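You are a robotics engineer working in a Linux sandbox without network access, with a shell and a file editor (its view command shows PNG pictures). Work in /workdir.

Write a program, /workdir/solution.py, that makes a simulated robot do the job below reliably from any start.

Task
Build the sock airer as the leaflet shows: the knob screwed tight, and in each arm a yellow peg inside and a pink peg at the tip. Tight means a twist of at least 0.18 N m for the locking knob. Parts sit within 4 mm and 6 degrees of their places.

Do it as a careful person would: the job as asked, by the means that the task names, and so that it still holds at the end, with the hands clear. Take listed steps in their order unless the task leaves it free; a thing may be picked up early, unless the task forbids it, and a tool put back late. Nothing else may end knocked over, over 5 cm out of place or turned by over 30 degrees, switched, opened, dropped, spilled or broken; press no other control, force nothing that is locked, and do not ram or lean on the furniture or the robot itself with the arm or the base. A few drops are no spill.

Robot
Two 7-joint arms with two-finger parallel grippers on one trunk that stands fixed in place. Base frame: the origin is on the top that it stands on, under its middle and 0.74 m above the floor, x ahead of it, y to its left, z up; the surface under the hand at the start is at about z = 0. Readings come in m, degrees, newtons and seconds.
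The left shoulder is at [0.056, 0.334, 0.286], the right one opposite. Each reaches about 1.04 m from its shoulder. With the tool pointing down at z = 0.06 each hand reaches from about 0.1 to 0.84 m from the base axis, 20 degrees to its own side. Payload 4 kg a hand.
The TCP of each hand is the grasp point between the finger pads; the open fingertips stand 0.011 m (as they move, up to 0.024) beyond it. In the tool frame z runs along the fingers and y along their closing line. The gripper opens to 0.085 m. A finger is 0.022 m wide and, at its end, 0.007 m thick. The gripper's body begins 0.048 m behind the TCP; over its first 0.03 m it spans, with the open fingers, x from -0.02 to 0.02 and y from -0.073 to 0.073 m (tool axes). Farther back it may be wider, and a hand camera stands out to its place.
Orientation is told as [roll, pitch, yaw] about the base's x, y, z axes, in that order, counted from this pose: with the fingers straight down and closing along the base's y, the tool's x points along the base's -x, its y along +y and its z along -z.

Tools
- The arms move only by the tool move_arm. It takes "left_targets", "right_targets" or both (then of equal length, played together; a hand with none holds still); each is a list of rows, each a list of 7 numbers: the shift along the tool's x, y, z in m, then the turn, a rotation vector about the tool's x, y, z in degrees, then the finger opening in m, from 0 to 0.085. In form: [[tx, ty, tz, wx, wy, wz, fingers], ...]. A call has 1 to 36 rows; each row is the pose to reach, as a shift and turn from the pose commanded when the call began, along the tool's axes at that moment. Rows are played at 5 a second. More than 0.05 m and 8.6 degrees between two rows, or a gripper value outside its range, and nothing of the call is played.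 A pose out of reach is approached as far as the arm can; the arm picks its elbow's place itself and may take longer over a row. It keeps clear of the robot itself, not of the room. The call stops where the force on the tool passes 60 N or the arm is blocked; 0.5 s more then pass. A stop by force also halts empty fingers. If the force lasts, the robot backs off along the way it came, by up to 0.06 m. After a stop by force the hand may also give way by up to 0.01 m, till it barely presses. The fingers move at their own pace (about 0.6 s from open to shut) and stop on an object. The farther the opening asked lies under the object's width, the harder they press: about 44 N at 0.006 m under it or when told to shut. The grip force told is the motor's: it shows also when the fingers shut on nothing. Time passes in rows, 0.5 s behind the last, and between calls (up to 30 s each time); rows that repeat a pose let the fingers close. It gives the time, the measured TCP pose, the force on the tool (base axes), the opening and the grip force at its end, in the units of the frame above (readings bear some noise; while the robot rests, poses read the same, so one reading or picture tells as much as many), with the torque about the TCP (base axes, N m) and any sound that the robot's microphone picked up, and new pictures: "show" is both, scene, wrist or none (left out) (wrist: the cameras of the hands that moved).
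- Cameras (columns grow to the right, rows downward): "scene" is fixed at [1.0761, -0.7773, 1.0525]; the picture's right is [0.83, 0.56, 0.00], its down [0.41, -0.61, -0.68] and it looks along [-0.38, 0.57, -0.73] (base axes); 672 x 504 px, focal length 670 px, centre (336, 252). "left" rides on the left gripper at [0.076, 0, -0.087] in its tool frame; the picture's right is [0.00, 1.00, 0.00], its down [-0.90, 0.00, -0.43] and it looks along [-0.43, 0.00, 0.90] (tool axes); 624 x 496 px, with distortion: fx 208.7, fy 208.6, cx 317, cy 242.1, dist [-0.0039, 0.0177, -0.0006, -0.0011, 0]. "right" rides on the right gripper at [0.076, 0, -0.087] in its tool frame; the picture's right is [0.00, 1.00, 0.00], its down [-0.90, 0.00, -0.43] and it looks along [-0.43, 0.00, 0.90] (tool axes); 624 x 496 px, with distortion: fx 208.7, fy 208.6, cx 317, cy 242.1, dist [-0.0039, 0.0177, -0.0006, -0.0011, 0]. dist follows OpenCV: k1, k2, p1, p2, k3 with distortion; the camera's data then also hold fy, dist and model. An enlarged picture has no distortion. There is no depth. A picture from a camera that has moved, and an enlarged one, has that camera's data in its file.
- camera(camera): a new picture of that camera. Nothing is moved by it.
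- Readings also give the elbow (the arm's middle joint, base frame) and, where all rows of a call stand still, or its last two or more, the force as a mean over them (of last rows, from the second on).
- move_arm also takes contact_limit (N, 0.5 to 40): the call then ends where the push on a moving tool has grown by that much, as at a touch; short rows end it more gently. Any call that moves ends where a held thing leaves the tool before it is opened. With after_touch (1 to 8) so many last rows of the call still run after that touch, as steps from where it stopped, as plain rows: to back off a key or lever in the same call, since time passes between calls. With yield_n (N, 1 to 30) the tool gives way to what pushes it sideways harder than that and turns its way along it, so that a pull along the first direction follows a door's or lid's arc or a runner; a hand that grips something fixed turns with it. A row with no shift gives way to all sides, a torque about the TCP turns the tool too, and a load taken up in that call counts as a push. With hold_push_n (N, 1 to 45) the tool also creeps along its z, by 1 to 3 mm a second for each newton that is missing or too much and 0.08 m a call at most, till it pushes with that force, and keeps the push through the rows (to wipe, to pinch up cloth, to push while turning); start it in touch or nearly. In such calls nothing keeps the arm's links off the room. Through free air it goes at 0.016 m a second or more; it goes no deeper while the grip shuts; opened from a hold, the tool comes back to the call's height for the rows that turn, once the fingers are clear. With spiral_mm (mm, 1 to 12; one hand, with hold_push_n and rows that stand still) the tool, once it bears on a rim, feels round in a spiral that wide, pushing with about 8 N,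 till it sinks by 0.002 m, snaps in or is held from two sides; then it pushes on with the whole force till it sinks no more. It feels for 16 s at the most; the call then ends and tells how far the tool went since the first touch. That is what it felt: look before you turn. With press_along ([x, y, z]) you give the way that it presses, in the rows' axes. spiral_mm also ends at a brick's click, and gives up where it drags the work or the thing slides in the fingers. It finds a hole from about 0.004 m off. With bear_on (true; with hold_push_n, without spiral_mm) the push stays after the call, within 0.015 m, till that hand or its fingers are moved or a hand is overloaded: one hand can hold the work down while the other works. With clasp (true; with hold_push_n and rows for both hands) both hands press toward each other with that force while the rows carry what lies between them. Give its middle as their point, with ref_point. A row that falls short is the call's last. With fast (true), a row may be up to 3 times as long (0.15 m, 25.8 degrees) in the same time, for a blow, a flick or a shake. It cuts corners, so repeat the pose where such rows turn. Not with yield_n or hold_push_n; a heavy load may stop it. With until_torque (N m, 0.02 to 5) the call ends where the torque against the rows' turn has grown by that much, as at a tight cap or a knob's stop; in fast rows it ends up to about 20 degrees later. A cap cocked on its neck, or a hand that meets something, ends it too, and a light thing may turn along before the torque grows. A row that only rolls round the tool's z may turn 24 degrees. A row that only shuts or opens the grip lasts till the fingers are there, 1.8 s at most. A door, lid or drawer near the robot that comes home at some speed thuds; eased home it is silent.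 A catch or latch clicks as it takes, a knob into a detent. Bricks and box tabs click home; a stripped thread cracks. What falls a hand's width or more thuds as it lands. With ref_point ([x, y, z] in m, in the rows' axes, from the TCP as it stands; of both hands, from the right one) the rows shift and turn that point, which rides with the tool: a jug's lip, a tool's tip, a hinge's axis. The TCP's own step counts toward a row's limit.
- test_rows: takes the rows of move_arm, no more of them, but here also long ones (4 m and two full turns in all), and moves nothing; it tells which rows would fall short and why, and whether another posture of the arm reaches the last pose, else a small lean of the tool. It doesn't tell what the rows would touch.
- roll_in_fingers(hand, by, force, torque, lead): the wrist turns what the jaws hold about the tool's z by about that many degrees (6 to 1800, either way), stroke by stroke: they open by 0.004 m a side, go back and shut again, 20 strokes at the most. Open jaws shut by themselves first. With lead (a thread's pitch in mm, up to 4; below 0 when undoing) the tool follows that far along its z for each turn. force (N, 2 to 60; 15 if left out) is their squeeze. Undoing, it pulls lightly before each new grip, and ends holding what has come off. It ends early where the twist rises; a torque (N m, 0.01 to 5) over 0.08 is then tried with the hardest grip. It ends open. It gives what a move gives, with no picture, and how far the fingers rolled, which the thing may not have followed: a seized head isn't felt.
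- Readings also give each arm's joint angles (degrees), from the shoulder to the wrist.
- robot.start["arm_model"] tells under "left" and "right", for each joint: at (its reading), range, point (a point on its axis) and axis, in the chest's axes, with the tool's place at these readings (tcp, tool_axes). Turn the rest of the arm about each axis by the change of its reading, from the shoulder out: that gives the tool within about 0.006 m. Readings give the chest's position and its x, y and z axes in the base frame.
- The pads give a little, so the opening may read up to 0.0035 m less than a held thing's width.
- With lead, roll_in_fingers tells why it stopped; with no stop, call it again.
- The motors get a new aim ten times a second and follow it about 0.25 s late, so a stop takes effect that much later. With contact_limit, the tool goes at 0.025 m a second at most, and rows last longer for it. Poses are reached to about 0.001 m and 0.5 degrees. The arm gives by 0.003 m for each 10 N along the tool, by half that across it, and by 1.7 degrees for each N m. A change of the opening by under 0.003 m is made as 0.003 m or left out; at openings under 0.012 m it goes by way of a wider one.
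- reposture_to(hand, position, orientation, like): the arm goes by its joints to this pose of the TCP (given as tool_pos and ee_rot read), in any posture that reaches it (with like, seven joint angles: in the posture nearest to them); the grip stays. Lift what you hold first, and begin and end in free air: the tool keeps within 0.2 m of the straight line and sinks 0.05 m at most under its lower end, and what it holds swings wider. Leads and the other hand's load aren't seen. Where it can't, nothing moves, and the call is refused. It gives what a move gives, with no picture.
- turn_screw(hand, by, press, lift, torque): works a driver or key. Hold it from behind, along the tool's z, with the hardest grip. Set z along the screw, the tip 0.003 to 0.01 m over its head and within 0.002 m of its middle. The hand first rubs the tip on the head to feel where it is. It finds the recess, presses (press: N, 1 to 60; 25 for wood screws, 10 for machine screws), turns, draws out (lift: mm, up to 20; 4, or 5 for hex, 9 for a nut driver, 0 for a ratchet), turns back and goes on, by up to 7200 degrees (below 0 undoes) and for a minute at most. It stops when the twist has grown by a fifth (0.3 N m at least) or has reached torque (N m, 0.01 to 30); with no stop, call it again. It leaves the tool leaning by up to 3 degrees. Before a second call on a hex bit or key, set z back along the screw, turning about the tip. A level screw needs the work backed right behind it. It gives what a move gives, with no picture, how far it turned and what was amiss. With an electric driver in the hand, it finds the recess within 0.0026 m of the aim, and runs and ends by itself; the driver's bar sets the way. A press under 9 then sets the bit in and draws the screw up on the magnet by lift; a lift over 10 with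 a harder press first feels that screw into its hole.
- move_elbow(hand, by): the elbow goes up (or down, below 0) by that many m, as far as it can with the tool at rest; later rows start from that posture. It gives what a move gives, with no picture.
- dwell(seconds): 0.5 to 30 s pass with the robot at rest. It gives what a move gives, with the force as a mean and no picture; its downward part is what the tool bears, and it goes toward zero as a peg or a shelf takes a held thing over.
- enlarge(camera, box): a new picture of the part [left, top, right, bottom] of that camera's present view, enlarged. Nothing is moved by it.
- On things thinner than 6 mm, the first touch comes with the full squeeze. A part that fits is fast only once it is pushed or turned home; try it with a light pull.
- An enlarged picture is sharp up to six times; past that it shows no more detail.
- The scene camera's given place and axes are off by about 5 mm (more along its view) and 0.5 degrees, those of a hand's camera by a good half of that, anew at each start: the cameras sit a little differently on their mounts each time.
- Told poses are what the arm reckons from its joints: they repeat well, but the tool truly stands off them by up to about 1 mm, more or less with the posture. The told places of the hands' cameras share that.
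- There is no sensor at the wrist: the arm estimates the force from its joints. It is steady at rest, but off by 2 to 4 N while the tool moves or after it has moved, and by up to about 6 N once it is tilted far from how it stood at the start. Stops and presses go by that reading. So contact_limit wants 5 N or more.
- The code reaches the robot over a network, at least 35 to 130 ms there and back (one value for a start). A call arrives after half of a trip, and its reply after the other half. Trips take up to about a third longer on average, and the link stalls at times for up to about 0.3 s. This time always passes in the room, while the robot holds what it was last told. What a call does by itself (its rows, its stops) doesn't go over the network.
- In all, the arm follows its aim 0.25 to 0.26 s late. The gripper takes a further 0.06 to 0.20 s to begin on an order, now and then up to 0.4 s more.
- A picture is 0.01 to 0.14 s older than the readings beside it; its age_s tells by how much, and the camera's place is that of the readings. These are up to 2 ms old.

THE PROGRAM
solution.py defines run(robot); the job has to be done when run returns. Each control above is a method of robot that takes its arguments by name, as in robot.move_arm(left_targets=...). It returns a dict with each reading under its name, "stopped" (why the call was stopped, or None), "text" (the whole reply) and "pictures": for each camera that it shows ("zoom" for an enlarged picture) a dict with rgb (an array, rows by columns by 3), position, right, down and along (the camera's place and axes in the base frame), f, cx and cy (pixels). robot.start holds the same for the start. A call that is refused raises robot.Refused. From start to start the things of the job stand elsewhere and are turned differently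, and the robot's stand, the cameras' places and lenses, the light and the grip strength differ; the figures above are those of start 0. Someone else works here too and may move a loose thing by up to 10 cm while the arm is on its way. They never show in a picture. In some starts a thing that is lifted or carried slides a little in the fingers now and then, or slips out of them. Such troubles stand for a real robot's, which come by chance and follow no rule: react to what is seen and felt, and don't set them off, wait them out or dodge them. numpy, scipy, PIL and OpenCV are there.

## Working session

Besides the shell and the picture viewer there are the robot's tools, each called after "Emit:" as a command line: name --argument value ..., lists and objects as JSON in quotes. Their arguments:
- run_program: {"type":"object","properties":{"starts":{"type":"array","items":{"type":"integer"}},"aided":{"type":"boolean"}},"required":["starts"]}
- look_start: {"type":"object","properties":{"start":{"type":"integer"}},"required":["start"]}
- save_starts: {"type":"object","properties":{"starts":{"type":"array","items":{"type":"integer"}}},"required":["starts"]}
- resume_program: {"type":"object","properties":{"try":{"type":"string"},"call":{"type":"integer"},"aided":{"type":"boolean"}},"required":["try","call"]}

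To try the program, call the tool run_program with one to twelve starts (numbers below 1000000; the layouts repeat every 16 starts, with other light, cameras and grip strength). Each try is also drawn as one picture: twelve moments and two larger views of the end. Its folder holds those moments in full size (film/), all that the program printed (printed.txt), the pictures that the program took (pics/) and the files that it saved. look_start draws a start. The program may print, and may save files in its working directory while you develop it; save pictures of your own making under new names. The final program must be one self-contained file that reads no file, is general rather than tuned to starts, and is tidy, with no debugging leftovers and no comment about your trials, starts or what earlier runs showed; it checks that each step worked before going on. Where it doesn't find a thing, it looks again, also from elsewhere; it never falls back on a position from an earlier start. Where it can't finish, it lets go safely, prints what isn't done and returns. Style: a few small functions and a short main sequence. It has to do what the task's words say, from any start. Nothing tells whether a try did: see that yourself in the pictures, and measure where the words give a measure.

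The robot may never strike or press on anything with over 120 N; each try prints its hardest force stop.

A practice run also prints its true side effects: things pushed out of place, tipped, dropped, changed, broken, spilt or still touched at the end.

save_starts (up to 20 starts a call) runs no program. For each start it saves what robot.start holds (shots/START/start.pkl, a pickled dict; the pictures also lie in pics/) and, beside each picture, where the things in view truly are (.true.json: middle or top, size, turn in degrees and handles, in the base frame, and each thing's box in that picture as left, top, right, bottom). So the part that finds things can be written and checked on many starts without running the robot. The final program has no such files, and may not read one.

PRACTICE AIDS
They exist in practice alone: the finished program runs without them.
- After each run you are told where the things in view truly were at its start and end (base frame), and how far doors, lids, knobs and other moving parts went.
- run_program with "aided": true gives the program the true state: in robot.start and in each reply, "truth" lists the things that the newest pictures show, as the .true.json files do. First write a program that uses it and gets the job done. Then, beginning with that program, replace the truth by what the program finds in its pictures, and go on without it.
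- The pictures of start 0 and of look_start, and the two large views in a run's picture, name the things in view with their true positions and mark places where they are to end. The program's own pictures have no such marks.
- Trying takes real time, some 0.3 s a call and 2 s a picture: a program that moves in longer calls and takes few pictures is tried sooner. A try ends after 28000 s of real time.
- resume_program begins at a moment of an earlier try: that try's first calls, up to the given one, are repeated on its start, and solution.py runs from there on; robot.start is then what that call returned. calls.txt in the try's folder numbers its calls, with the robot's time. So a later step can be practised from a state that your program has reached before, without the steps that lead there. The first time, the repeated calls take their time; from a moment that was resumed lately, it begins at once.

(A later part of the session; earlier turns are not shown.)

```bash
cd /workdir && cp -r src tmp/src_025 && wc -l src/* && cat src/60_plan.py
```

```text
    23 src/00_head.py
   195 src/10_geometry.py
    86 src/15_models.py
   293 src/20_vision.py
    94 src/30_kinematics.py
   255 src/40_hand.py
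    98 src/45_parts.py
   195 src/50_search.py
   212 src/60_plan.py
   333 src/70_room.py
   286 src/80_handling.py
    75 src/90_main.py
  2145 total
# ---------------------------------------------------------------- planning grips

HOVER, TIGHTEST, ROOMY = 0.06, 0.7 * MM, 4 * MM
Fingers = namedtuple("Fingers", "cost opening")
Pickup = namedtuple("Pickup", "cost part hand grasp opening away")
Delivery = namedtuple("Delivery", "cost seat spin opening short")
Handover = namedtuple("Handover", "cost grasp opening release place")
Spot = namedtuple("Spot", "cost T")


def cheapest(bounds, option_at):
    """The cheapest option that holds up, given an array of lower bounds on the options' costs."""
    best = None
    for flat in np.argsort(bounds, axis=None):
        index = np.unravel_index(flat, bounds.shape)
        if bounds[index] >= (best.cost if best else np.inf):
            break
        option = option_at(*index)
        if option and (best is None or option.cost < best.cost):
            best = option
    return best


@lru_cache(maxsize=None)
def sound(kind, index):
    """Whether in one of a kind's grasps nothing but the pads touches the part."""
    grasp = kind.grasps[index]
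    return clearance(Body(gripper(grasp.width + 2), pose(Z) @ grasp.T), [Body(kind.solid, pose(Z))], MM) > 0.2 * MM


def finger_room(T, width, part, others, spares=(14, 9, 5)):
    """The opening at which the fingers best get to a grip on a part and away again, if there is one."""
    def least(opening, bodies, distances):
        return min(clearance(Body(gripper(min(opening, OPEN)), back(T, d)), bodies, ROOMY) for d in distances)

    shut, way, options = least(width, others, [0]), (0, 0.008, 0.018, 0.035, HOVER), []
    for spare in spares if shut > TIGHTEST else ():
        room = min(shut, least(width + spare, others, way))
        if room > TIGHTEST and least(width + spare, [part], way[1:4]) > TIGHTEST:
            options.append(Fingers(3 * ramp(-room, -ROOMY, -TIGHTEST) + ramp(-spare, -14, -5) ** 2 * 2, width + spare))
            if room == shut:
                break
    return min(options, default=None)


def exits(part, others):
    """The shifts after which a part can rise freely: none or, where something is over it, a little up and then aside."""
    def room(shift, body):
        return separation(part.at(shifted(part.T, shift)), [body], ROOMY)

    def keeps(body, shifts, distance):
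        return all(room(shift, body) > min(distance, 1.3 * distance) - 0.5 * MM for shift in shifts)

    def free(lift, aside, margin):
        sliding, rising = np.linspace(lift, aside, 4), np.linspace(aside + Z * 0.004, aside + Z * 0.052, 9)
        return all(keeps(body, sliding, min(resting, 0)) and keeps(body, rising, min(max(resting, raised), margin))
                   for body, resting, raised in near)

    near = [(body, room(0 * Z, body), room(Z * 0.004, body)) for body in others if separation(part, [body], 0.07) < 0.07]
    ways = [(Z * lift, turn(Z, way) @ (reach, 0, lift))
            for reach, lift in itertools.product((0.016, 0.032), (0.0015, 0.011)) for way in range(0, 360, 45)]
    for margin in (ROOMY, MM):
        if free(0 * Z, 0 * Z, margin):
            return [(0 * Z, 0 * Z)]
        if found := list(itertools.islice((way for way in ways if free(*way, margin)), 4)):
            return found
    return []


def way_out(T, width, part, shifts, others):
    """The poses by which a gripped part comes free: through one of its exits, up, and back. None if it is stuck."""
    hold = inverse(T) @ part.T
    for (lift, aside), rise in itertools.product(shifts, (0.04, 0.012)):
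        rising = [shifted(T, aside + Z * rise * share) for share in (0, 0.15, 0.4, 1)]
        drawing = [back(rising[-1], HOVER * share) for share in (0.15, 0.4, 0.7, 1)]
        if (all(clearance(part.at(P @ hold), others, ROOMY) > TIGHTEST for P in drawing)
                and all(clearance(Body(gripper(width), P), others, ROOMY) > TIGHTEST for P in rising + drawing)):
            return [shifted(T, lift), rising[0], rising[-1], drawing[-1]]
    return None


def turning_cost(T, poses):
    """A small cost for how far the tool has to turn from a pose to each of some others."""
    return np.arccos(np.clip((np.einsum("ij,nij->n", T[:3, :3], poses[:, :3, :3]) - 1) / 2, -1, 1)) / 6


def failure_cost(T, poses):
    """A cost for gripping near a pose at which a grip has failed, and more for gripping in the same way."""
    distance = np.linalg.norm(poses[:, :3, 3] - T[:3, 3], axis=1)
    alike = (poses[:, :3, 2] @ T[:3, 2] > 0.98) & (np.abs(poses[:, :3, 1] @ T[:3, 1]) > 0.95)
    return 1.0 * (distance < 0.03) + 3.0 * (alike & (distance < 0.015))


class Planner:
    """Chooses how parts of one kind get from where they lie to the free seats, the farthest seat first."""

    def __init__(self, room, kind):
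        self.room, self.kind = room, kind
        source = np.mean([part.middle for part in room.lying(kind)] or [room.stand.middle], axis=0)
        shoulder = min((hand.kinematics.shoulder for hand in room.hands), key=lambda s: np.linalg.norm(s - source))
        seats = sorted(room.free_seats(kind), key=lambda seat: -np.linalg.norm(seat.T[:3, 3] - shoulder))
        self.targets = [(seat, spin, 0.8 * rank) for rank, seat in enumerate(seats) for spin in kind.spins]
        self.deliveries = {}

    def delivery_bounds(self, hand, grips):
        """For tool poses in the part's frame, a lower bound on the cost of bringing it to each target."""
        return np.array([hand.kinematics.strain(seat.T @ spin @ grips) + rank for seat, spin, rank in self.targets]).T

    def delivery_to(self, hand, part, grip, width, seat, spin, cost=0.0):
        """How a part held in a grip goes into a seat: all the way or, a peg, nearly so."""
        others = self.room.obstacles(hand, part)
        for short in self.kind.shorts:
            placed = part.at(shifted(seat.T @ spin, Z * short))
            T = placed.T @ grip
            fingers = finger_room(T, width, placed, others)
            if (fingers and all(clearance(Body(gripper(width), shifted(T, Z * z)), others, ROOMY) > TIGHTEST for z in (0.015, 0.035))
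                    and hand.reaches([shifted(T, Z * 0.07), T, back(T, HOVER)], others)):
                return Delivery(cost + fingers.cost + 300 * (short - self.kind.shorts[0]), seat, spin, fingers.opening, short)
        return None

    def delivery(self, hand, part, grip, width):
        """The best way into any seat for a part held in a grip, if there is one."""
        bounds = self.delivery_bounds(hand, grip[None])[0]
        return cheapest(bounds, lambda i: self.delivery_to(hand, part, grip, width, *self.targets[i][:2], bounds[i]))

    def grasp_delivery(self, hand, part, index):
        if (hand, index) not in self.deliveries:
            grasp = self.kind.grasps[index]
            self.deliveries[hand, index] = self.delivery(hand, part, grasp.T, grasp.width)
        return self.deliveries[hand, index]

    def meeting(self, giver, part, given, taken):
        """A pose of the part high over the table at which both hands reach their grips on it."""
        apart = unit(taken[:3, 2] - given[:3, 2])
        between = unit(np.cross(apart, np.cross(taken[:3, 2] + given[:3, 2] + 0.01 * given[:3, 0], apart)))
        across = Y * np.sign(giver.kinematics.shoulder[1])
        R = np.c_[across, -Z, np.cross(across, -Z)] @ np.array([apart, between, np.cross(apart, between)])
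        things = self.room.besides(part)
        for pitch, x, yaw, z in itertools.product((0, -30, 30, -60, 60), (0.5, 0.42), (0, -25, 25), (0.27, 0.36)):
            place = pose((x, 0, z), turn(Z, yaw) @ turn(Y, pitch) @ R) @ pose(-(given[:3, 3] + taken[:3, 3]) / 2)
            bodies = []
            for hand, T in ((giver, place @ given), (giver.other, place @ taken)):
                q = next(hand.postures([T, back(T, HOVER)], things + bodies), None)
                if q is None or clearance(Body(gripper(OPEN), T), things, 0.04) < 0.03:
                    break
                bodies += [*hand.limbs(q), Body(gripper(OPEN), T)]
            else:
                return place
        return None

    def handover(self, giver, part, given, width):
        """How the other hand takes over a part that is held in a grip, in a way that suits a seat."""
        def option_at(index):
            grasp, aloft = self.kind.grasps[index], part.at(pose(Z))
            G, T = aloft.T @ given, aloft.T @ grasp.T
            taking = sound(self.kind, index) and finger_room(T, grasp.width, aloft, [Body(gripper(width), G)], (20, 14))
            giving = taking and finger_room(G, width, aloft, [Body(gripper(grasp.width), T)], (14, 9))
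            delivery = giving and self.grasp_delivery(giver.other, part, index)
            place = self.meeting(giver, part, given, grasp.T) if delivery else None
            if place is not None:
                return Handover(grasp.cost + taking.cost + giving.cost + delivery.cost, grasp, taking.opening, giving.opening, place)
            return None

        grips, costs = self.kind.grasp_table
        bounds = costs + self.delivery_bounds(giver.other, grips).min(axis=1)
        crowded = (grips[:, :3, 2] @ given[:3, 2] > 0.6) | (np.linalg.norm(grips[:, :3, 3] - given[:3, 3], axis=1) < 0.02)
        bounds[crowded] = np.inf
        bounds[bounds > np.sort(bounds)[min(250, len(bounds) - 1)]] = np.inf
        return cheapest(bounds + 0.7, option_at)

    def pickup(self, parts, stay=None):
        """The best grip on any of the parts; stay is a hand that hovers over one and should go on from there."""
        grips, costs = self.kind.grasp_table
        hands = self.room.hands
        reaching = np.array([[costs + hand.kinematics.strain(part.T @ grips) + 0.5 * (hand is not self.room.busy)
                              + turning_cost(hand.T, part.T @ grips) * (40 if hand is stay else 1) + 4 * (stay is hand.other)
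                              + sum(failure_cost(T, part.T @ grips) for T in self.room.failed_grips)
                              for hand in hands] for part in parts])

        @lru_cache(maxsize=None)
        def exits_of(part):
            return exits(part, self.room.besides(part))

        @lru_cache(maxsize=None)
        def lifting(p, h, g):
            part, hand, grasp = parts[p], hands[h], self.kind.grasps[g]
            T, others = part.T @ grasp.T, self.room.obstacles(hand, part)
            fingers = exits_of(part) and sound(self.kind, g) and finger_room(T, grasp.width, part, others)
            away = fingers and way_out(T, grasp.width, part, exits_of(part), others)
            if away and hand.reaches([back(T, HOVER), T, away[-1]], others):
                return Pickup(reaching[p, h, g] + fingers.cost, part, hand, grasp, fingers.opening, away)
            return None

        def direct(p, h, g):
            onward = lifting(p, h, g) and self.grasp_delivery(hands[h], parts[p], g)
            return onward and lifting(p, h, g)._replace(cost=lifting(p, h, g).cost + onward.cost)

        def passed(p, h, g):
            grasp = self.kind.grasps[g]
            if not lifting(p, h, g) or (p, h, grasp.family) in tried:
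                return None
            tried.add((p, h, grasp.family))
            onward = self.handover(hands[h], parts[p], grasp.T, grasp.width)
            return onward and lifting(p, h, g)._replace(cost=lifting(p, h, g).cost + onward.cost + 4)

        tried = set()
        best = cheapest(reaching + [self.delivery_bounds(hand, grips).min(axis=1) for hand in hands], direct)
        if best is None or best.cost > 9:
            bounds = reaching + 7
            other = cheapest(np.where(bounds < (best.cost if best else np.inf), bounds, np.inf), passed)
            best = min(filter(None, (best, other)), key=lambda option: option.cost, default=None)
        return best
```

```bash
cd /workdir && cat src/80_handling.py
```

```text
# ---------------------------------------------------------------- handling parts

CLEAR_HEIGHT, MOUTH, LEAD_IN = 0.178, 2.5 * MM, 5.5 * MM
GIVE = 0.7 * MM  # of the robot, for each newton
ARM_HINGE, ARM_STIFFNESS, MOST_SAG = 8 * MM, 0.11, 4.5  # a clamped arm sags about a point: N m a degree, degrees
KNOB_PITCH, KNOB_TORQUE = 1.25, 0.38


def grip(hand, T, width):
    """Closes in on a grip from just behind it and shuts the fingers; backs off if they don't get the part."""
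    opening = hand.asked
    hand.trim(back(T, 0.025))
    if not hand.line(T, contact_limit=8) or gap(hand.T, T)[0] < 0.002:
        hand.trim(T)
        hand.fingers(0)
        if abs(hand.opening - width) <= 4:
            return
        hand.fingers(opening)
    hand.line(back(hand.T, HOVER))
    raise Trouble("the fingers did not get the part")


def let_go(hand, opening):
    hand.held = None
    hand.fingers(opening)
    hand.line(back(hand.T, HOVER))


def pick_up(room, kind):
    """Lifts the part of a kind that is best to get, after a close look at it."""
    planner = Planner(room, kind)
    plan = planner.pickup(room.lying(kind))
    for looks in range(4):
        if plan is None:
            raise Trouble(f"there is no room to grip the {kind.name}")
        hand, part, T = plan.hand, plan.part, plan.part.T @ plan.grasp.T
        distance, angle = gap(back(T, HOVER), hand.T)
        if looks and distance < 0.015 and angle < 12:
            break
        with room.trying(T):
            room.go(hand, back(T, HOVER), plan.opening, [T, *plan.away])
            if looks < 3:
                measure_loose(room, hand, part)
                plan = planner.pickup([part], stay=hand)
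    hand.asked, (*way, away) = min(plan.opening, OPEN), plan.away
    with room.trying(T):
        grip(hand, T, plan.grasp.width)
        hand.take(part)
        if hand.play(through([T, *way]), contact_limit=12):
            hand.line(T)
            let_go(hand, plan.opening)
            raise Trouble(f"the {kind.name} does not come free")
    hand.line(away)


def pass_over(room, giver, plan):
    """Hands the held part to the other hand, high over the table."""
    part, taker = giver.held, giver.other
    room.go(giver, plan.place @ inverse(giver.hold))
    seen = measure_held(room, giver)
    T = part.T @ plan.grasp.T
    taker.travel(back(T, HOVER), room.things, plan.opening, [T])
    if not measure_held(room, giver, taker) and not seen:
        raise Trouble(f"the {part.kind.name} is not seen well in the fingers")
    distance, angle = gap(part.T @ plan.grasp.T, T)
    if distance > 0.015 or angle > 15:
        raise Trouble(f"the {part.kind.name} has moved in the fingers")
    grip(taker, part.T @ plan.grasp.T, plan.grasp.width)
    taker.take(part)
    let_go(giver, plan.release)


def put_down(room, hand):
    """Lays the held part on a free spot of the table, amid the things that stand there."""
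    def option_at(i):
        above = shifted(poses[i], Z * 0.02)
        space = min(clearance(body, others, 0.018) for body in (part.at(above @ hand.hold), Body(gripper(opening), above)))
        if space > 0.005 and hand.reaches([back(poses[i], HOVER), poses[i]], others):
            return Spot(strains[i] + (0.018 - space) / MM, poses[i])
        return None

    part, others, opening = hand.held, room.obstacles(hand, hand.held), min(hand.opening + 14, OPEN)
    border = ConvexHull(np.vstack([apply(body.T, body.solid.corners)[:, :2] for body in room.fixtures.values()])).equations
    z = -min(part.at(pose(R=DOWN) @ hand.hold).bottom, Body(gripper(hand.opening), pose(R=DOWN)).bottom)
    poses = np.array([pose((x, y, z), turn(Z, yaw) @ DOWN) for x in np.arange(0.2, 0.8, 0.04) for y in np.arange(-0.5, 0.5, 0.04)
                      for yaw in range(0, 360, 45) if (border @ (x, y, 1)).max() < -0.05]).reshape(-1, 4, 4)
    strains = hand.kinematics.strain(poses)
    spot, room.stale = cheapest(strains, option_at), True
    if spot is None:
        raise Trouble("there is no place to put the part down")
    room.go(hand, back(spot.T, HOVER), onward=[spot.T])
    hand.line(spot.T, 0.004, contact_limit=6)
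    let_go(hand, opening)


def enter(hand, mouth, feel):
    """Lowers the part from just over its seat into the mouth, with feel also by feeling round.

    Gives the force that was read in free air, or None if the part did not go in.
    """
    inside = shifted(mouth, -Z * (MOUTH + LEAD_IN))
    hand.line(shifted(mouth, Z * 0.002), contact_limit=8)
    rest = hand.force
    hand.trim(mouth)
    hand.line(inside, 0.002, contact_limit=7)
    if feel and hand.T[2, 3] > inside[2, 3] + 0.002:
        hand.play([hand.T] * 2, hold_push_n=9, spiral_mm=4, press_along=(-hand.T[2, :3]).tolist())
    return rest if hand.T[2, 3] < inside[2, 3] + 0.002 else None


def push(hand, seat, distance, limit, rest, firm):
    """Pushes down by a distance, if firm till it bears with the limit's force, and eases off; gives how far it got.

    The tool leans along with an arm of the airer that sags under the push.
    """
    start = aim = hand.T
    lever = seat.place[0, 3] - ARM_HINGE if seat.holder.solid is ARM else 0.0
    sunk, sag, force, easing = 0.0, 0.0, 0.0, False
    for _ in range(30):
        ahead = distance + firm * (0.003 + 0.3 * lever) - (start[2, 3] - hand.T[2, 3])
        easing = easing or force > limit or ahead < MM
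        if easing and force < 3:
            break
        sunk += -force * GIVE if easing else np.clip(min((limit + 3 - force) * GIVE, ahead), 0.002, 0.006)
        sag = 0.0 if easing else np.clip(force * lever / ARM_STIFFNESS, sag, min(sag + 2, MOST_SAG))
        last, aim = aim, swung(shifted(start, -Z * sunk), seat.T[:3, 3], seat.T[:3, 1], sag)
        hand.line(hand.T @ inverse(last) @ aim)
        force = hand.force[2] - rest[2]
    return start[2, 3] - hand.T[2, 3]


def withdraw(hand, height):
    """Lifts the tool straight to a height, unless the held part sticks; tells whether it came free."""
    before = hand.T
    if hand.line(shifted(before, Z * (height - before[2, 3])), 0.003, contact_limit=8) and hand.T[2, 3] < height - 0.004:
        hand.trim(before)
        return False
    return True


def screw(hand):
    """Turns the knob down the stud, stroke by stroke; tells whether it got tight."""
    hand.held = None
    for _ in range(4):
        reply = hand.call("roll_in_fingers", hand=hand.side, by=1800, lead=KNOB_PITCH, torque=KNOB_TORQUE, force=15)
        hand.asked = hand.opening
        if "torque asked" in (reply["stopped"] or ""):
            return True
    return False


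def beside_seat(room, hand, seat, home):
    """Tool poses that hold the part clear of the airer and beside its seat, first where the seat is best seen."""
    def hiding(T):
        sight = unit(apply(inverse(T @ CAMERA), points))
        blocked = hidden(points, apply(T, CAMERA[:3, 3]), [Body(gripper(hand.opening), T), hand.held.at(T @ hand.hold)])
        return np.mean(blocked | (sight[:, 2] < 0.68))

    points, others = apply(seat.holder.T, seat.holder.solid.skin), room.obstacles(hand, hand.held)
    points = points[np.linalg.norm(points - seat.T[:3, 3], axis=1) < 0.04]
    final = home @ inverse(hand.hold)
    over = shifted(final, Z * (CLEAR_HEIGHT - hand.held.at(home).bottom))
    poses = np.array([shifted(over, turn(Z, yaw_of(seat.T) + way) @ (reach, 0, 0))
                      for reach in (0.032, 0.07, 0.12) for way in range(0, 360, 45)])
    costs = [hiding(T) + 6 * gap(T, over)[0] for T in poses] + np.minimum(hand.kinematics.strain(poses), 20) / 20
    return (T for T in poses[np.argsort(costs)]
            if hand.tool_room(T, others, 0.006) > 0.005 and hand.reaches([T, over, final], others))


def sight_seat(room, hand, plan, attempt):
    """Holds the part beside its seat and measures both, from one side or else from another."""
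    home = plan.seat.T @ plan.spin
    for T in list(itertools.islice(beside_seat(room, hand, plan.seat, home), attempt, attempt + 8, 2)):
        room.go(hand, T, onward=[home @ inverse(hand.hold)])
        if measure_held(room, hand) and measure_seat(room, hand, plan.seat):
            return
    raise Trouble(f"the {hand.held.kind.name} and its seat are not seen as they should be")


def try_seat(room, hand, plan, yaw, feel):
    """Brings the part over its seat and pushes it in. If that fails, it lifts it off again; tells whether it is in."""
    part, seat, kind = hand.held, plan.seat, hand.held.kind
    T = seat.T @ plan.spin @ upright((0, 0, 0), yaw) @ inverse(hand.hold)
    over = shifted(T, Z * (CLEAR_HEIGHT - part.at(seat.T).bottom))
    hand.line(over)
    rest = enter(hand, shifted(T, Z * (kind.entry + MOUTH)), feel)
    if rest is not None:
        distance = hand.T[2, 3] - T[2, 3] - plan.short
        travel = push(hand, seat, distance, kind.force, rest, firm=not plan.short)
        measure_held(room, hand)
        offset = seat.offset(part.T)
        if travel > min(0.006, distance - 0.003) and offset.aside < 0.006 and offset.above < kind.entry - 0.004 and offset.angle < 15:
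            return True
    return not withdraw(hand, over[2, 3])


def insert(room, hand, planner, plan):
    """Measures the held part against its seat and pushes it in. After a miss it looks again and feels for the way."""
    part = hand.held
    for attempt, yaw in enumerate((0, 0, 6, -6) if part.kind is HUBS else (0, 0, 0)):
        sight_seat(room, hand, plan, attempt)
        plan = planner.delivery_to(hand, part, inverse(hand.hold), hand.opening, plan.seat, plan.spin)
        if plan is None:
            part.mishaps += 1
            return
        with contextlib.suppress(Slipped):
            if not try_seat(room, hand, plan, yaw, feel=attempt > 0):
                continue
        return leave_in_seat(room, hand, plan)
    raise Trouble(f"the {part.kind.name} does not go into its seat")


def leave_in_seat(room, hand, plan):
    """Lets go of a part that is in its seat, a knob that is held squarely only once it is screwed down."""
    part, seat = hand.held, plan.seat
    room.loose.remove(part)
    seat.part = part
    square = hand.opening > 20 and hand.hold[2, 2] < -0.997 and np.linalg.norm(hand.hold[:2, 3]) < 0.0025
    tight = part.kind is KNOBS and square and screw(hand)
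    let_go(hand, max(plan.opening, hand.asked))
    inspect(room, seat, hand)
    seat.home &= tight or part.kind is not KNOBS


def fingertips_at(T, point, opening, R):
    """The tool pose, turned as given, that has its fingertips at a point in mm of a frame."""
    return pose(apply(T, np.array(point) * MM), R) @ pose(-Z * fingertip(opening) * MM)


def hover_over(room, part, frame, point, opening, yaws, leans):
    """Brings the handiest hand over a point of a seated part; gives it, and its pose with the fingertips there."""
    others, heading = room.besides(part), yaw_of(frame)
    poses = np.array([fingertips_at(frame, point, opening, turn(Z, heading + yaw) @ DOWN @ turn(Y, lean))
                      for yaw in yaws for lean in leans])
    costs = np.array([hand.kinematics.strain(poses) + turning_cost(hand.T, poses) for hand in room.hands])
    for h, i in zip(*np.unravel_index(np.argsort(costs, axis=None)[:np.isfinite(costs).sum()], costs.shape)):
        hand, T = room.hands[h], poses[i]
        if clearance(Body(gripper(opening), T), others, ROOMY) > TIGHTEST and hand.reaches([back(T, HOVER), T], room.obstacles(hand, part)):
            room.go(hand, back(T, HOVER), opening, [T])
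            return hand, T
    raise Trouble(f"no hand gets at the {part.kind.name}")


def drive_home(room, seat):
    """Presses a part that stands proud into its seat with the fingertips, or screws the knob down."""
    part, (point, opening) = seat.part, seat.kind.drive
    hand, T = hover_over(room, part, part.T, point, opening, range(0, 360, 30), (0,) if part.kind is KNOBS else (0, -15, 15))
    inspect(room, seat, hand)
    T = fingertips_at(part.T, point, opening, T[:3, :3])
    room.go(hand, back(T, HOVER), opening, [T])
    seat.drives, tight = seat.drives + 1, True
    if part.kind is KNOBS:
        hand.trim(back(T, 0.02))
        hand.line(T, contact_limit=8)
        tight = screw(hand)
    else:
        hand.trim(shifted(T, Z * 0.006))
        push(hand, seat, seat.offset(part.T).above + 0.007, part.kind.force + 4 * min(seat.drives, 3), hand.force, firm=True)
    hand.line(back(T, HOVER))
    inspect(room, seat, hand)
    seat.home &= tight


def straighten(room, seat, straight_pose):
    """Swings an arm back in its socket, by shutting the fingers on it where it belongs."""
    seat.drives += 1
    hand, T = hover_over(room, seat.part, straight_pose, (72, 0, 0), 42, (0, 180), (0, -20, 20, -40, 40))
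    grip(hand, T, 19)
    hand.trim(T)
    let_go(hand, 42)


def deliver(room, hand):
    """Takes the held part on: into a seat, to the other hand if that one can do better, or else back to the table."""
    part = hand.held
    if part.mishaps > 2:
        return put_down(room, hand)
    measure_held(room, hand)
    planner, held = Planner(room, part.kind), (hand, part, inverse(hand.hold), hand.opening)
    delivery = planner.delivery(*held)
    handover = planner.handover(*held) if delivery is None or delivery.cost > 8 else None
    if handover and (delivery is None or handover.cost + 2 < delivery.cost):
        return pass_over(room, hand, handover)
    if delivery is None:
        raise Trouble(f"the {part.kind.name} cannot go in as it is held")
    return insert(room, hand, planner, delivery)
```

```bash
cd /workdir && cat src/90_main.py; cat tmp/t35.py; cat dev.py
```

```text
# ---------------------------------------------------------------- the job

def next_step(room, kind):
    """Does the next thing that brings a part of this kind nearer to its seat."""
    holding = [hand for hand in room.hands if hand.held]
    proud = [seat for seat in room.seats if seat.kind is kind and seat.part and not seat.home]
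    if holding:
        deliver(room, holding[0])
    elif proud:
        drive_home(room, proud[0])
    elif room.lying(kind) and not room.stale:
        pick_up(room, kind)
    else:
        survey(room, kind)
        if not room.lying(kind):
            raise Trouble(f"no {kind.name} is in sight")


def in_order(room, kinds):
    """Reviews the airer and straightens its arms; tells whether all parts of these kinds were as they should be."""
    review(room)
    crooked = [(seat, T) for seat, T in crooked_arms(room) if seat.drives < 4]
    for seat, T in crooked:
        straighten(room, seat, T)
    return not crooked and not any(room.unfinished(kind) for kind in kinds)


def take_stock(room):
    """After a mishap: notes what has left the fingers and draws the hands away from the work."""
    for hand in room.hands:
        if hand.held and hand.opening < 4:
            room.leads.append((hand.held.middle, hand.held.kind))
            hand.held = None
        elif hand.held:
            hand.held.mishaps += 1
        rows = straight(hand.T, shifted(hand.T, Z * 0.04), 0.01)
        if (hand.T[2, 3] < LOW and hand.passable(hand.T, hand.posture, rows, room.besides(hand.held))
                and not withdraw(hand, rows[-1][2, 3])):
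            let_go(hand, hand.opening + 14)


def mount_all(room, kind, problems):
    """Fits all parts of a kind and reviews the airer; after a mishap it looks round anew. Tells whether it got done."""
    lost, kinds = not room.fixtures, KINDS[:KINDS.index(kind) + 1]
    for _ in range(18 + 7 * kind.count):
        try:
            if lost:
                get_bearings(room)
                lost = False
            if not any(seat.kind is kind for seat in room.seats):
                room.add_seats(kind)
            due = [other for other in kinds if room.unfinished(other)]
            if due:
                next_step(room, due[0])
            elif kind is HUBS or in_order(room, kinds):
                return True
        except problems as problem:
            print(f"Looking again: {problem}.")
            with contextlib.suppress(*problems):
                take_stock(room)
            lost = True
    return False


def run(robot):
    room, problems = Room(robot), (Trouble, robot.Refused)
    all(mount_all(room, kind, problems) for kind in KINDS)
    for hand in room.hands:
        with contextlib.suppress(*problems):
            if hand.held:
                put_down(room, hand)
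        with contextlib.suppress(*problems):
            hand.park(room.things)
    undone = [f"{kind.name} ({room.unfinished(kind)} of {kind.count})" for kind in KINDS if room.unfinished(kind)]
    print("Not done: " + ", ".join(undone) if undone else "The airer is built.")
exec(open('/workdir/dev.py').read())
room=room_at('024_start91','v104',None,[-8,40,1,85,-1,54,99]); e=load('024_start91')['v104']; h=room.hands[1]
q=h.kinematics.settle(np.array([[-8,33,1,80,-1,65,99.]]),e['hands'][0][0][None],5)[0]; set_q(h,q); h.readings['right_opening']=0.019; h.asked=0
p=room.lying(ARMS)[0]; h.take(p)
pl=Planner(room,ARMS); ho=pl.handover(h,p,inverse(h.hold),19); goal=ho.place@inverse(h.hold)
obst=room.besides(p)+h.other.bodies
set_q(h,[-8,30,0,56,0,94,99])
why_route(h,goal,obst,())
for above in (h.high(goal,far) for far in (0.66,0.55,0.45)):
    print(above[:3,3].round(3),h.tool_room(above,obst,0.02))
    for q in h.postures([above],obst):
        P=h.kinematics.forward(np.linspace(h.posture,q,12))[0]
        print(q.round(),bool(h.route(above,q,goal,obst)),[round(h.tool_room(T,obst,0.02)*1e3) for T in P],(P[:,2,3]*1e3).round())
# development helpers: load the sources, draw overlays
import glob,pickle,json,time,sys
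for f in sorted(glob.glob('/workdir/src/*.py')): exec(compile(open(f).read(),f,'exec'))
np.set_printoptions(precision=2,suppress=True,linewidth=170)
def draw(view,bodies,others=(),sc=1,text=''):
    im=cv2.resize(view.image[:,:,::-1].clip(0,255).astype(np.uint8),None,fx=sc,fy=sc,interpolation=cv2.INTER_CUBIC)
    for b in bodies:
        i,o=visible_edges(b,view,[x for x in others if x is not b]);e=b.solid.edges
        p=view.project(apply(b.T,e.points[i]-e.along[i]*.3));q=view.project(apply(b.T,e.points[i]+e.along[i]*.3))
        col={'pink':(255,0,0),'yellow':(0,0,0),'blue':(0,255,255)}.get(b.colour,(0,0,255))
        for a,c in zip(p,q): cv2.line(im,tuple(((a+.5)*sc*16-8).astype(int)),tuple(((c+.5)*sc*16-8).astype(int)),col,1,cv2.LINE_AA,4)
    cv2.putText(im,text,(4,14),0,0.5,(0,0,255),1)
    return im
def sheet(ims,out='tmp/a.png',cols=3,sc=1):
    H=max(i.shape[0] for i in ims);W=max(i.shape[1] for i in ims);M=np.zeros((-(-len(ims)//cols)*H,cols*W,3),np.uint8)
    for k,i in enumerate(ims): M[k//cols*H:k//cols*H+i.shape[0],k%cols*W:k%cols*W+i.shape[1]]=i
    cv2.imwrite(out,M if sc==1 else cv2.resize(M,None,fx=sc,fy=sc,interpolation=cv2.INTER_AREA))
def show6(x): return np.round(x*[1e3,1e3,1e3,57.3,57.3,57.3],2)
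SOL=dict(STAND=STAND,HEXAGON=HEXAGON,STUD=STUD,HUB=HUB,ARM=ARM,KNOB=KNOB,PEG=PEG,PEG_TRAY=PEG_TRAY,ARM_TRAY=ARM_TRAY,LEAFLET=LEAFLET,COLUMN=COLUMN,UPPER_ARM=UPPER_ARM,FOREARM=FOREARM)
def rundir(run): return glob.glob(f'/workdir/runs/{run}*')[0]
WH=pickle.load(open('/workdir/tmp/white.pkl','rb'))
def load(run):
    L={e['tag']:e for e in pickle.load(open(rundir(run)+'/log.pkl','rb'))}
    for e in L.values(): e.setdefault('white',WH.get((rundir(run).split('/')[-1],e.get('side')),np.ones(3)))
    return L
def view_of(e):
    p=dict(e['pic'])
    if p['rgb'].ndim<3: p['rgb']=cv2.imdecode(p['rgb'],1)
    return View(p,e['mount'],e['white'],[Body(gripper(round(min(o,.085)/MM)),T) for T,o in e['hands']])
def unpack(L): return [Body(SOL[n],T,c) for n,T,c in L]
def bodies_of(e): return unpack(e.get('bodies',[]))
class Rb: pass
def room_at(run,tag,ql=None,qr=None):
    """a Room as known at a logged view, with the arms in given postures (parked if None)"""
    d=pickle.load(open(rundir(run)+'/room.pkl','rb')); r=Rb(); r.start=d['start']; room=Room(r); e=load(run)[tag]
    for b in unpack(e['things']):
        name={id(LEAFLET):'leaflet',id(STAND):'stand',id(PEG_TRAY):'peg tray',id(ARM_TRAY):'arm tray'}.get(id(b.solid))
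        if name: room.fixtures[name]=b
        else: room.loose.append(Part([k for k in KINDS if k.solid is b.solid and k.colour==b.colour][0],b.T))
    for kind in KINDS:
        if not all(s.part for s in room.seats): break
        room.add_seats(kind)
        for s in room.free_seats(kind):
            for p in room.lying(kind):
                o=s.offset(p.T)
                if o.aside<0.006 and abs(o.above)<0.01 and not s.part: s.part=p; s.home=True; room.loose.remove(p)
    for h,q,m in zip(room.hands,(ql,qr),d['mounts']): h.mount=m; set_q(h,h.parked_posture if q is None else q)
    return room
def set_q(h,q):
    T=h.kinematics.forward(np.array([q],float))[0][0]
    h.readings.update({h.side+'_joint angles':list(q),h.side+'_tool_pos':T[:3,3],h.side+'_ee_rot':Rotation.from_matrix(T[:3,:3]@DOWN).as_euler('xyz',True)})
def nm(b): return next((k for k,v in SOL.items() if v is b.solid),'GRIP')
def why_route(h,goal,obstacles,onward,pr=print):
    begin=h.read('joint angles'); pr('q',begin.round(),'from',(h.T[:3,3]*1e3).round(),'to',(goal[:3,3]*1e3).round(),goal[:3,2].round(2),'tool room',[round(h.tool_room(T,obstacles,0.012)*1e3,1) for T in (h.T,goal)],'postures',[q.round() for q in h.postures([goal,*onward],obstacles)])
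    for rows in list(h.routes(h.T,goal))[::2]:
        poses=rows+through([goal,*onward]); P=[begin]
        for T in poses: P.append(h.kinematics.settle(P[-1][None],T[None],2)[0])
        m=h.kinematics.margin(np.array(P),np.array([h.T,*poses])); i=m[1:].argmin()
        R=[min(h.tool_room(T,obstacles,0.012) if k<len(rows) else 1,h.limb_room(q,obstacles,0.012)) for k,(T,q) in enumerate(zip(poses,P[1:]))]; j=np.argmin(R)
        w=min(((separation(a,[b],0.02),nm(a),nm(b)) for a in [Body(gripper(h.opening),poses[j]),*h.limbs(P[j+1])] for b in obstacles))
        pr(len(rows),'margin',m[1:].min().round(),'at',i,P[i+1].round(),'jump',np.abs(np.diff(P,axis=0)).max().round(),'room',round(min(R)*1e3,1),'at',j,w[1:])
```

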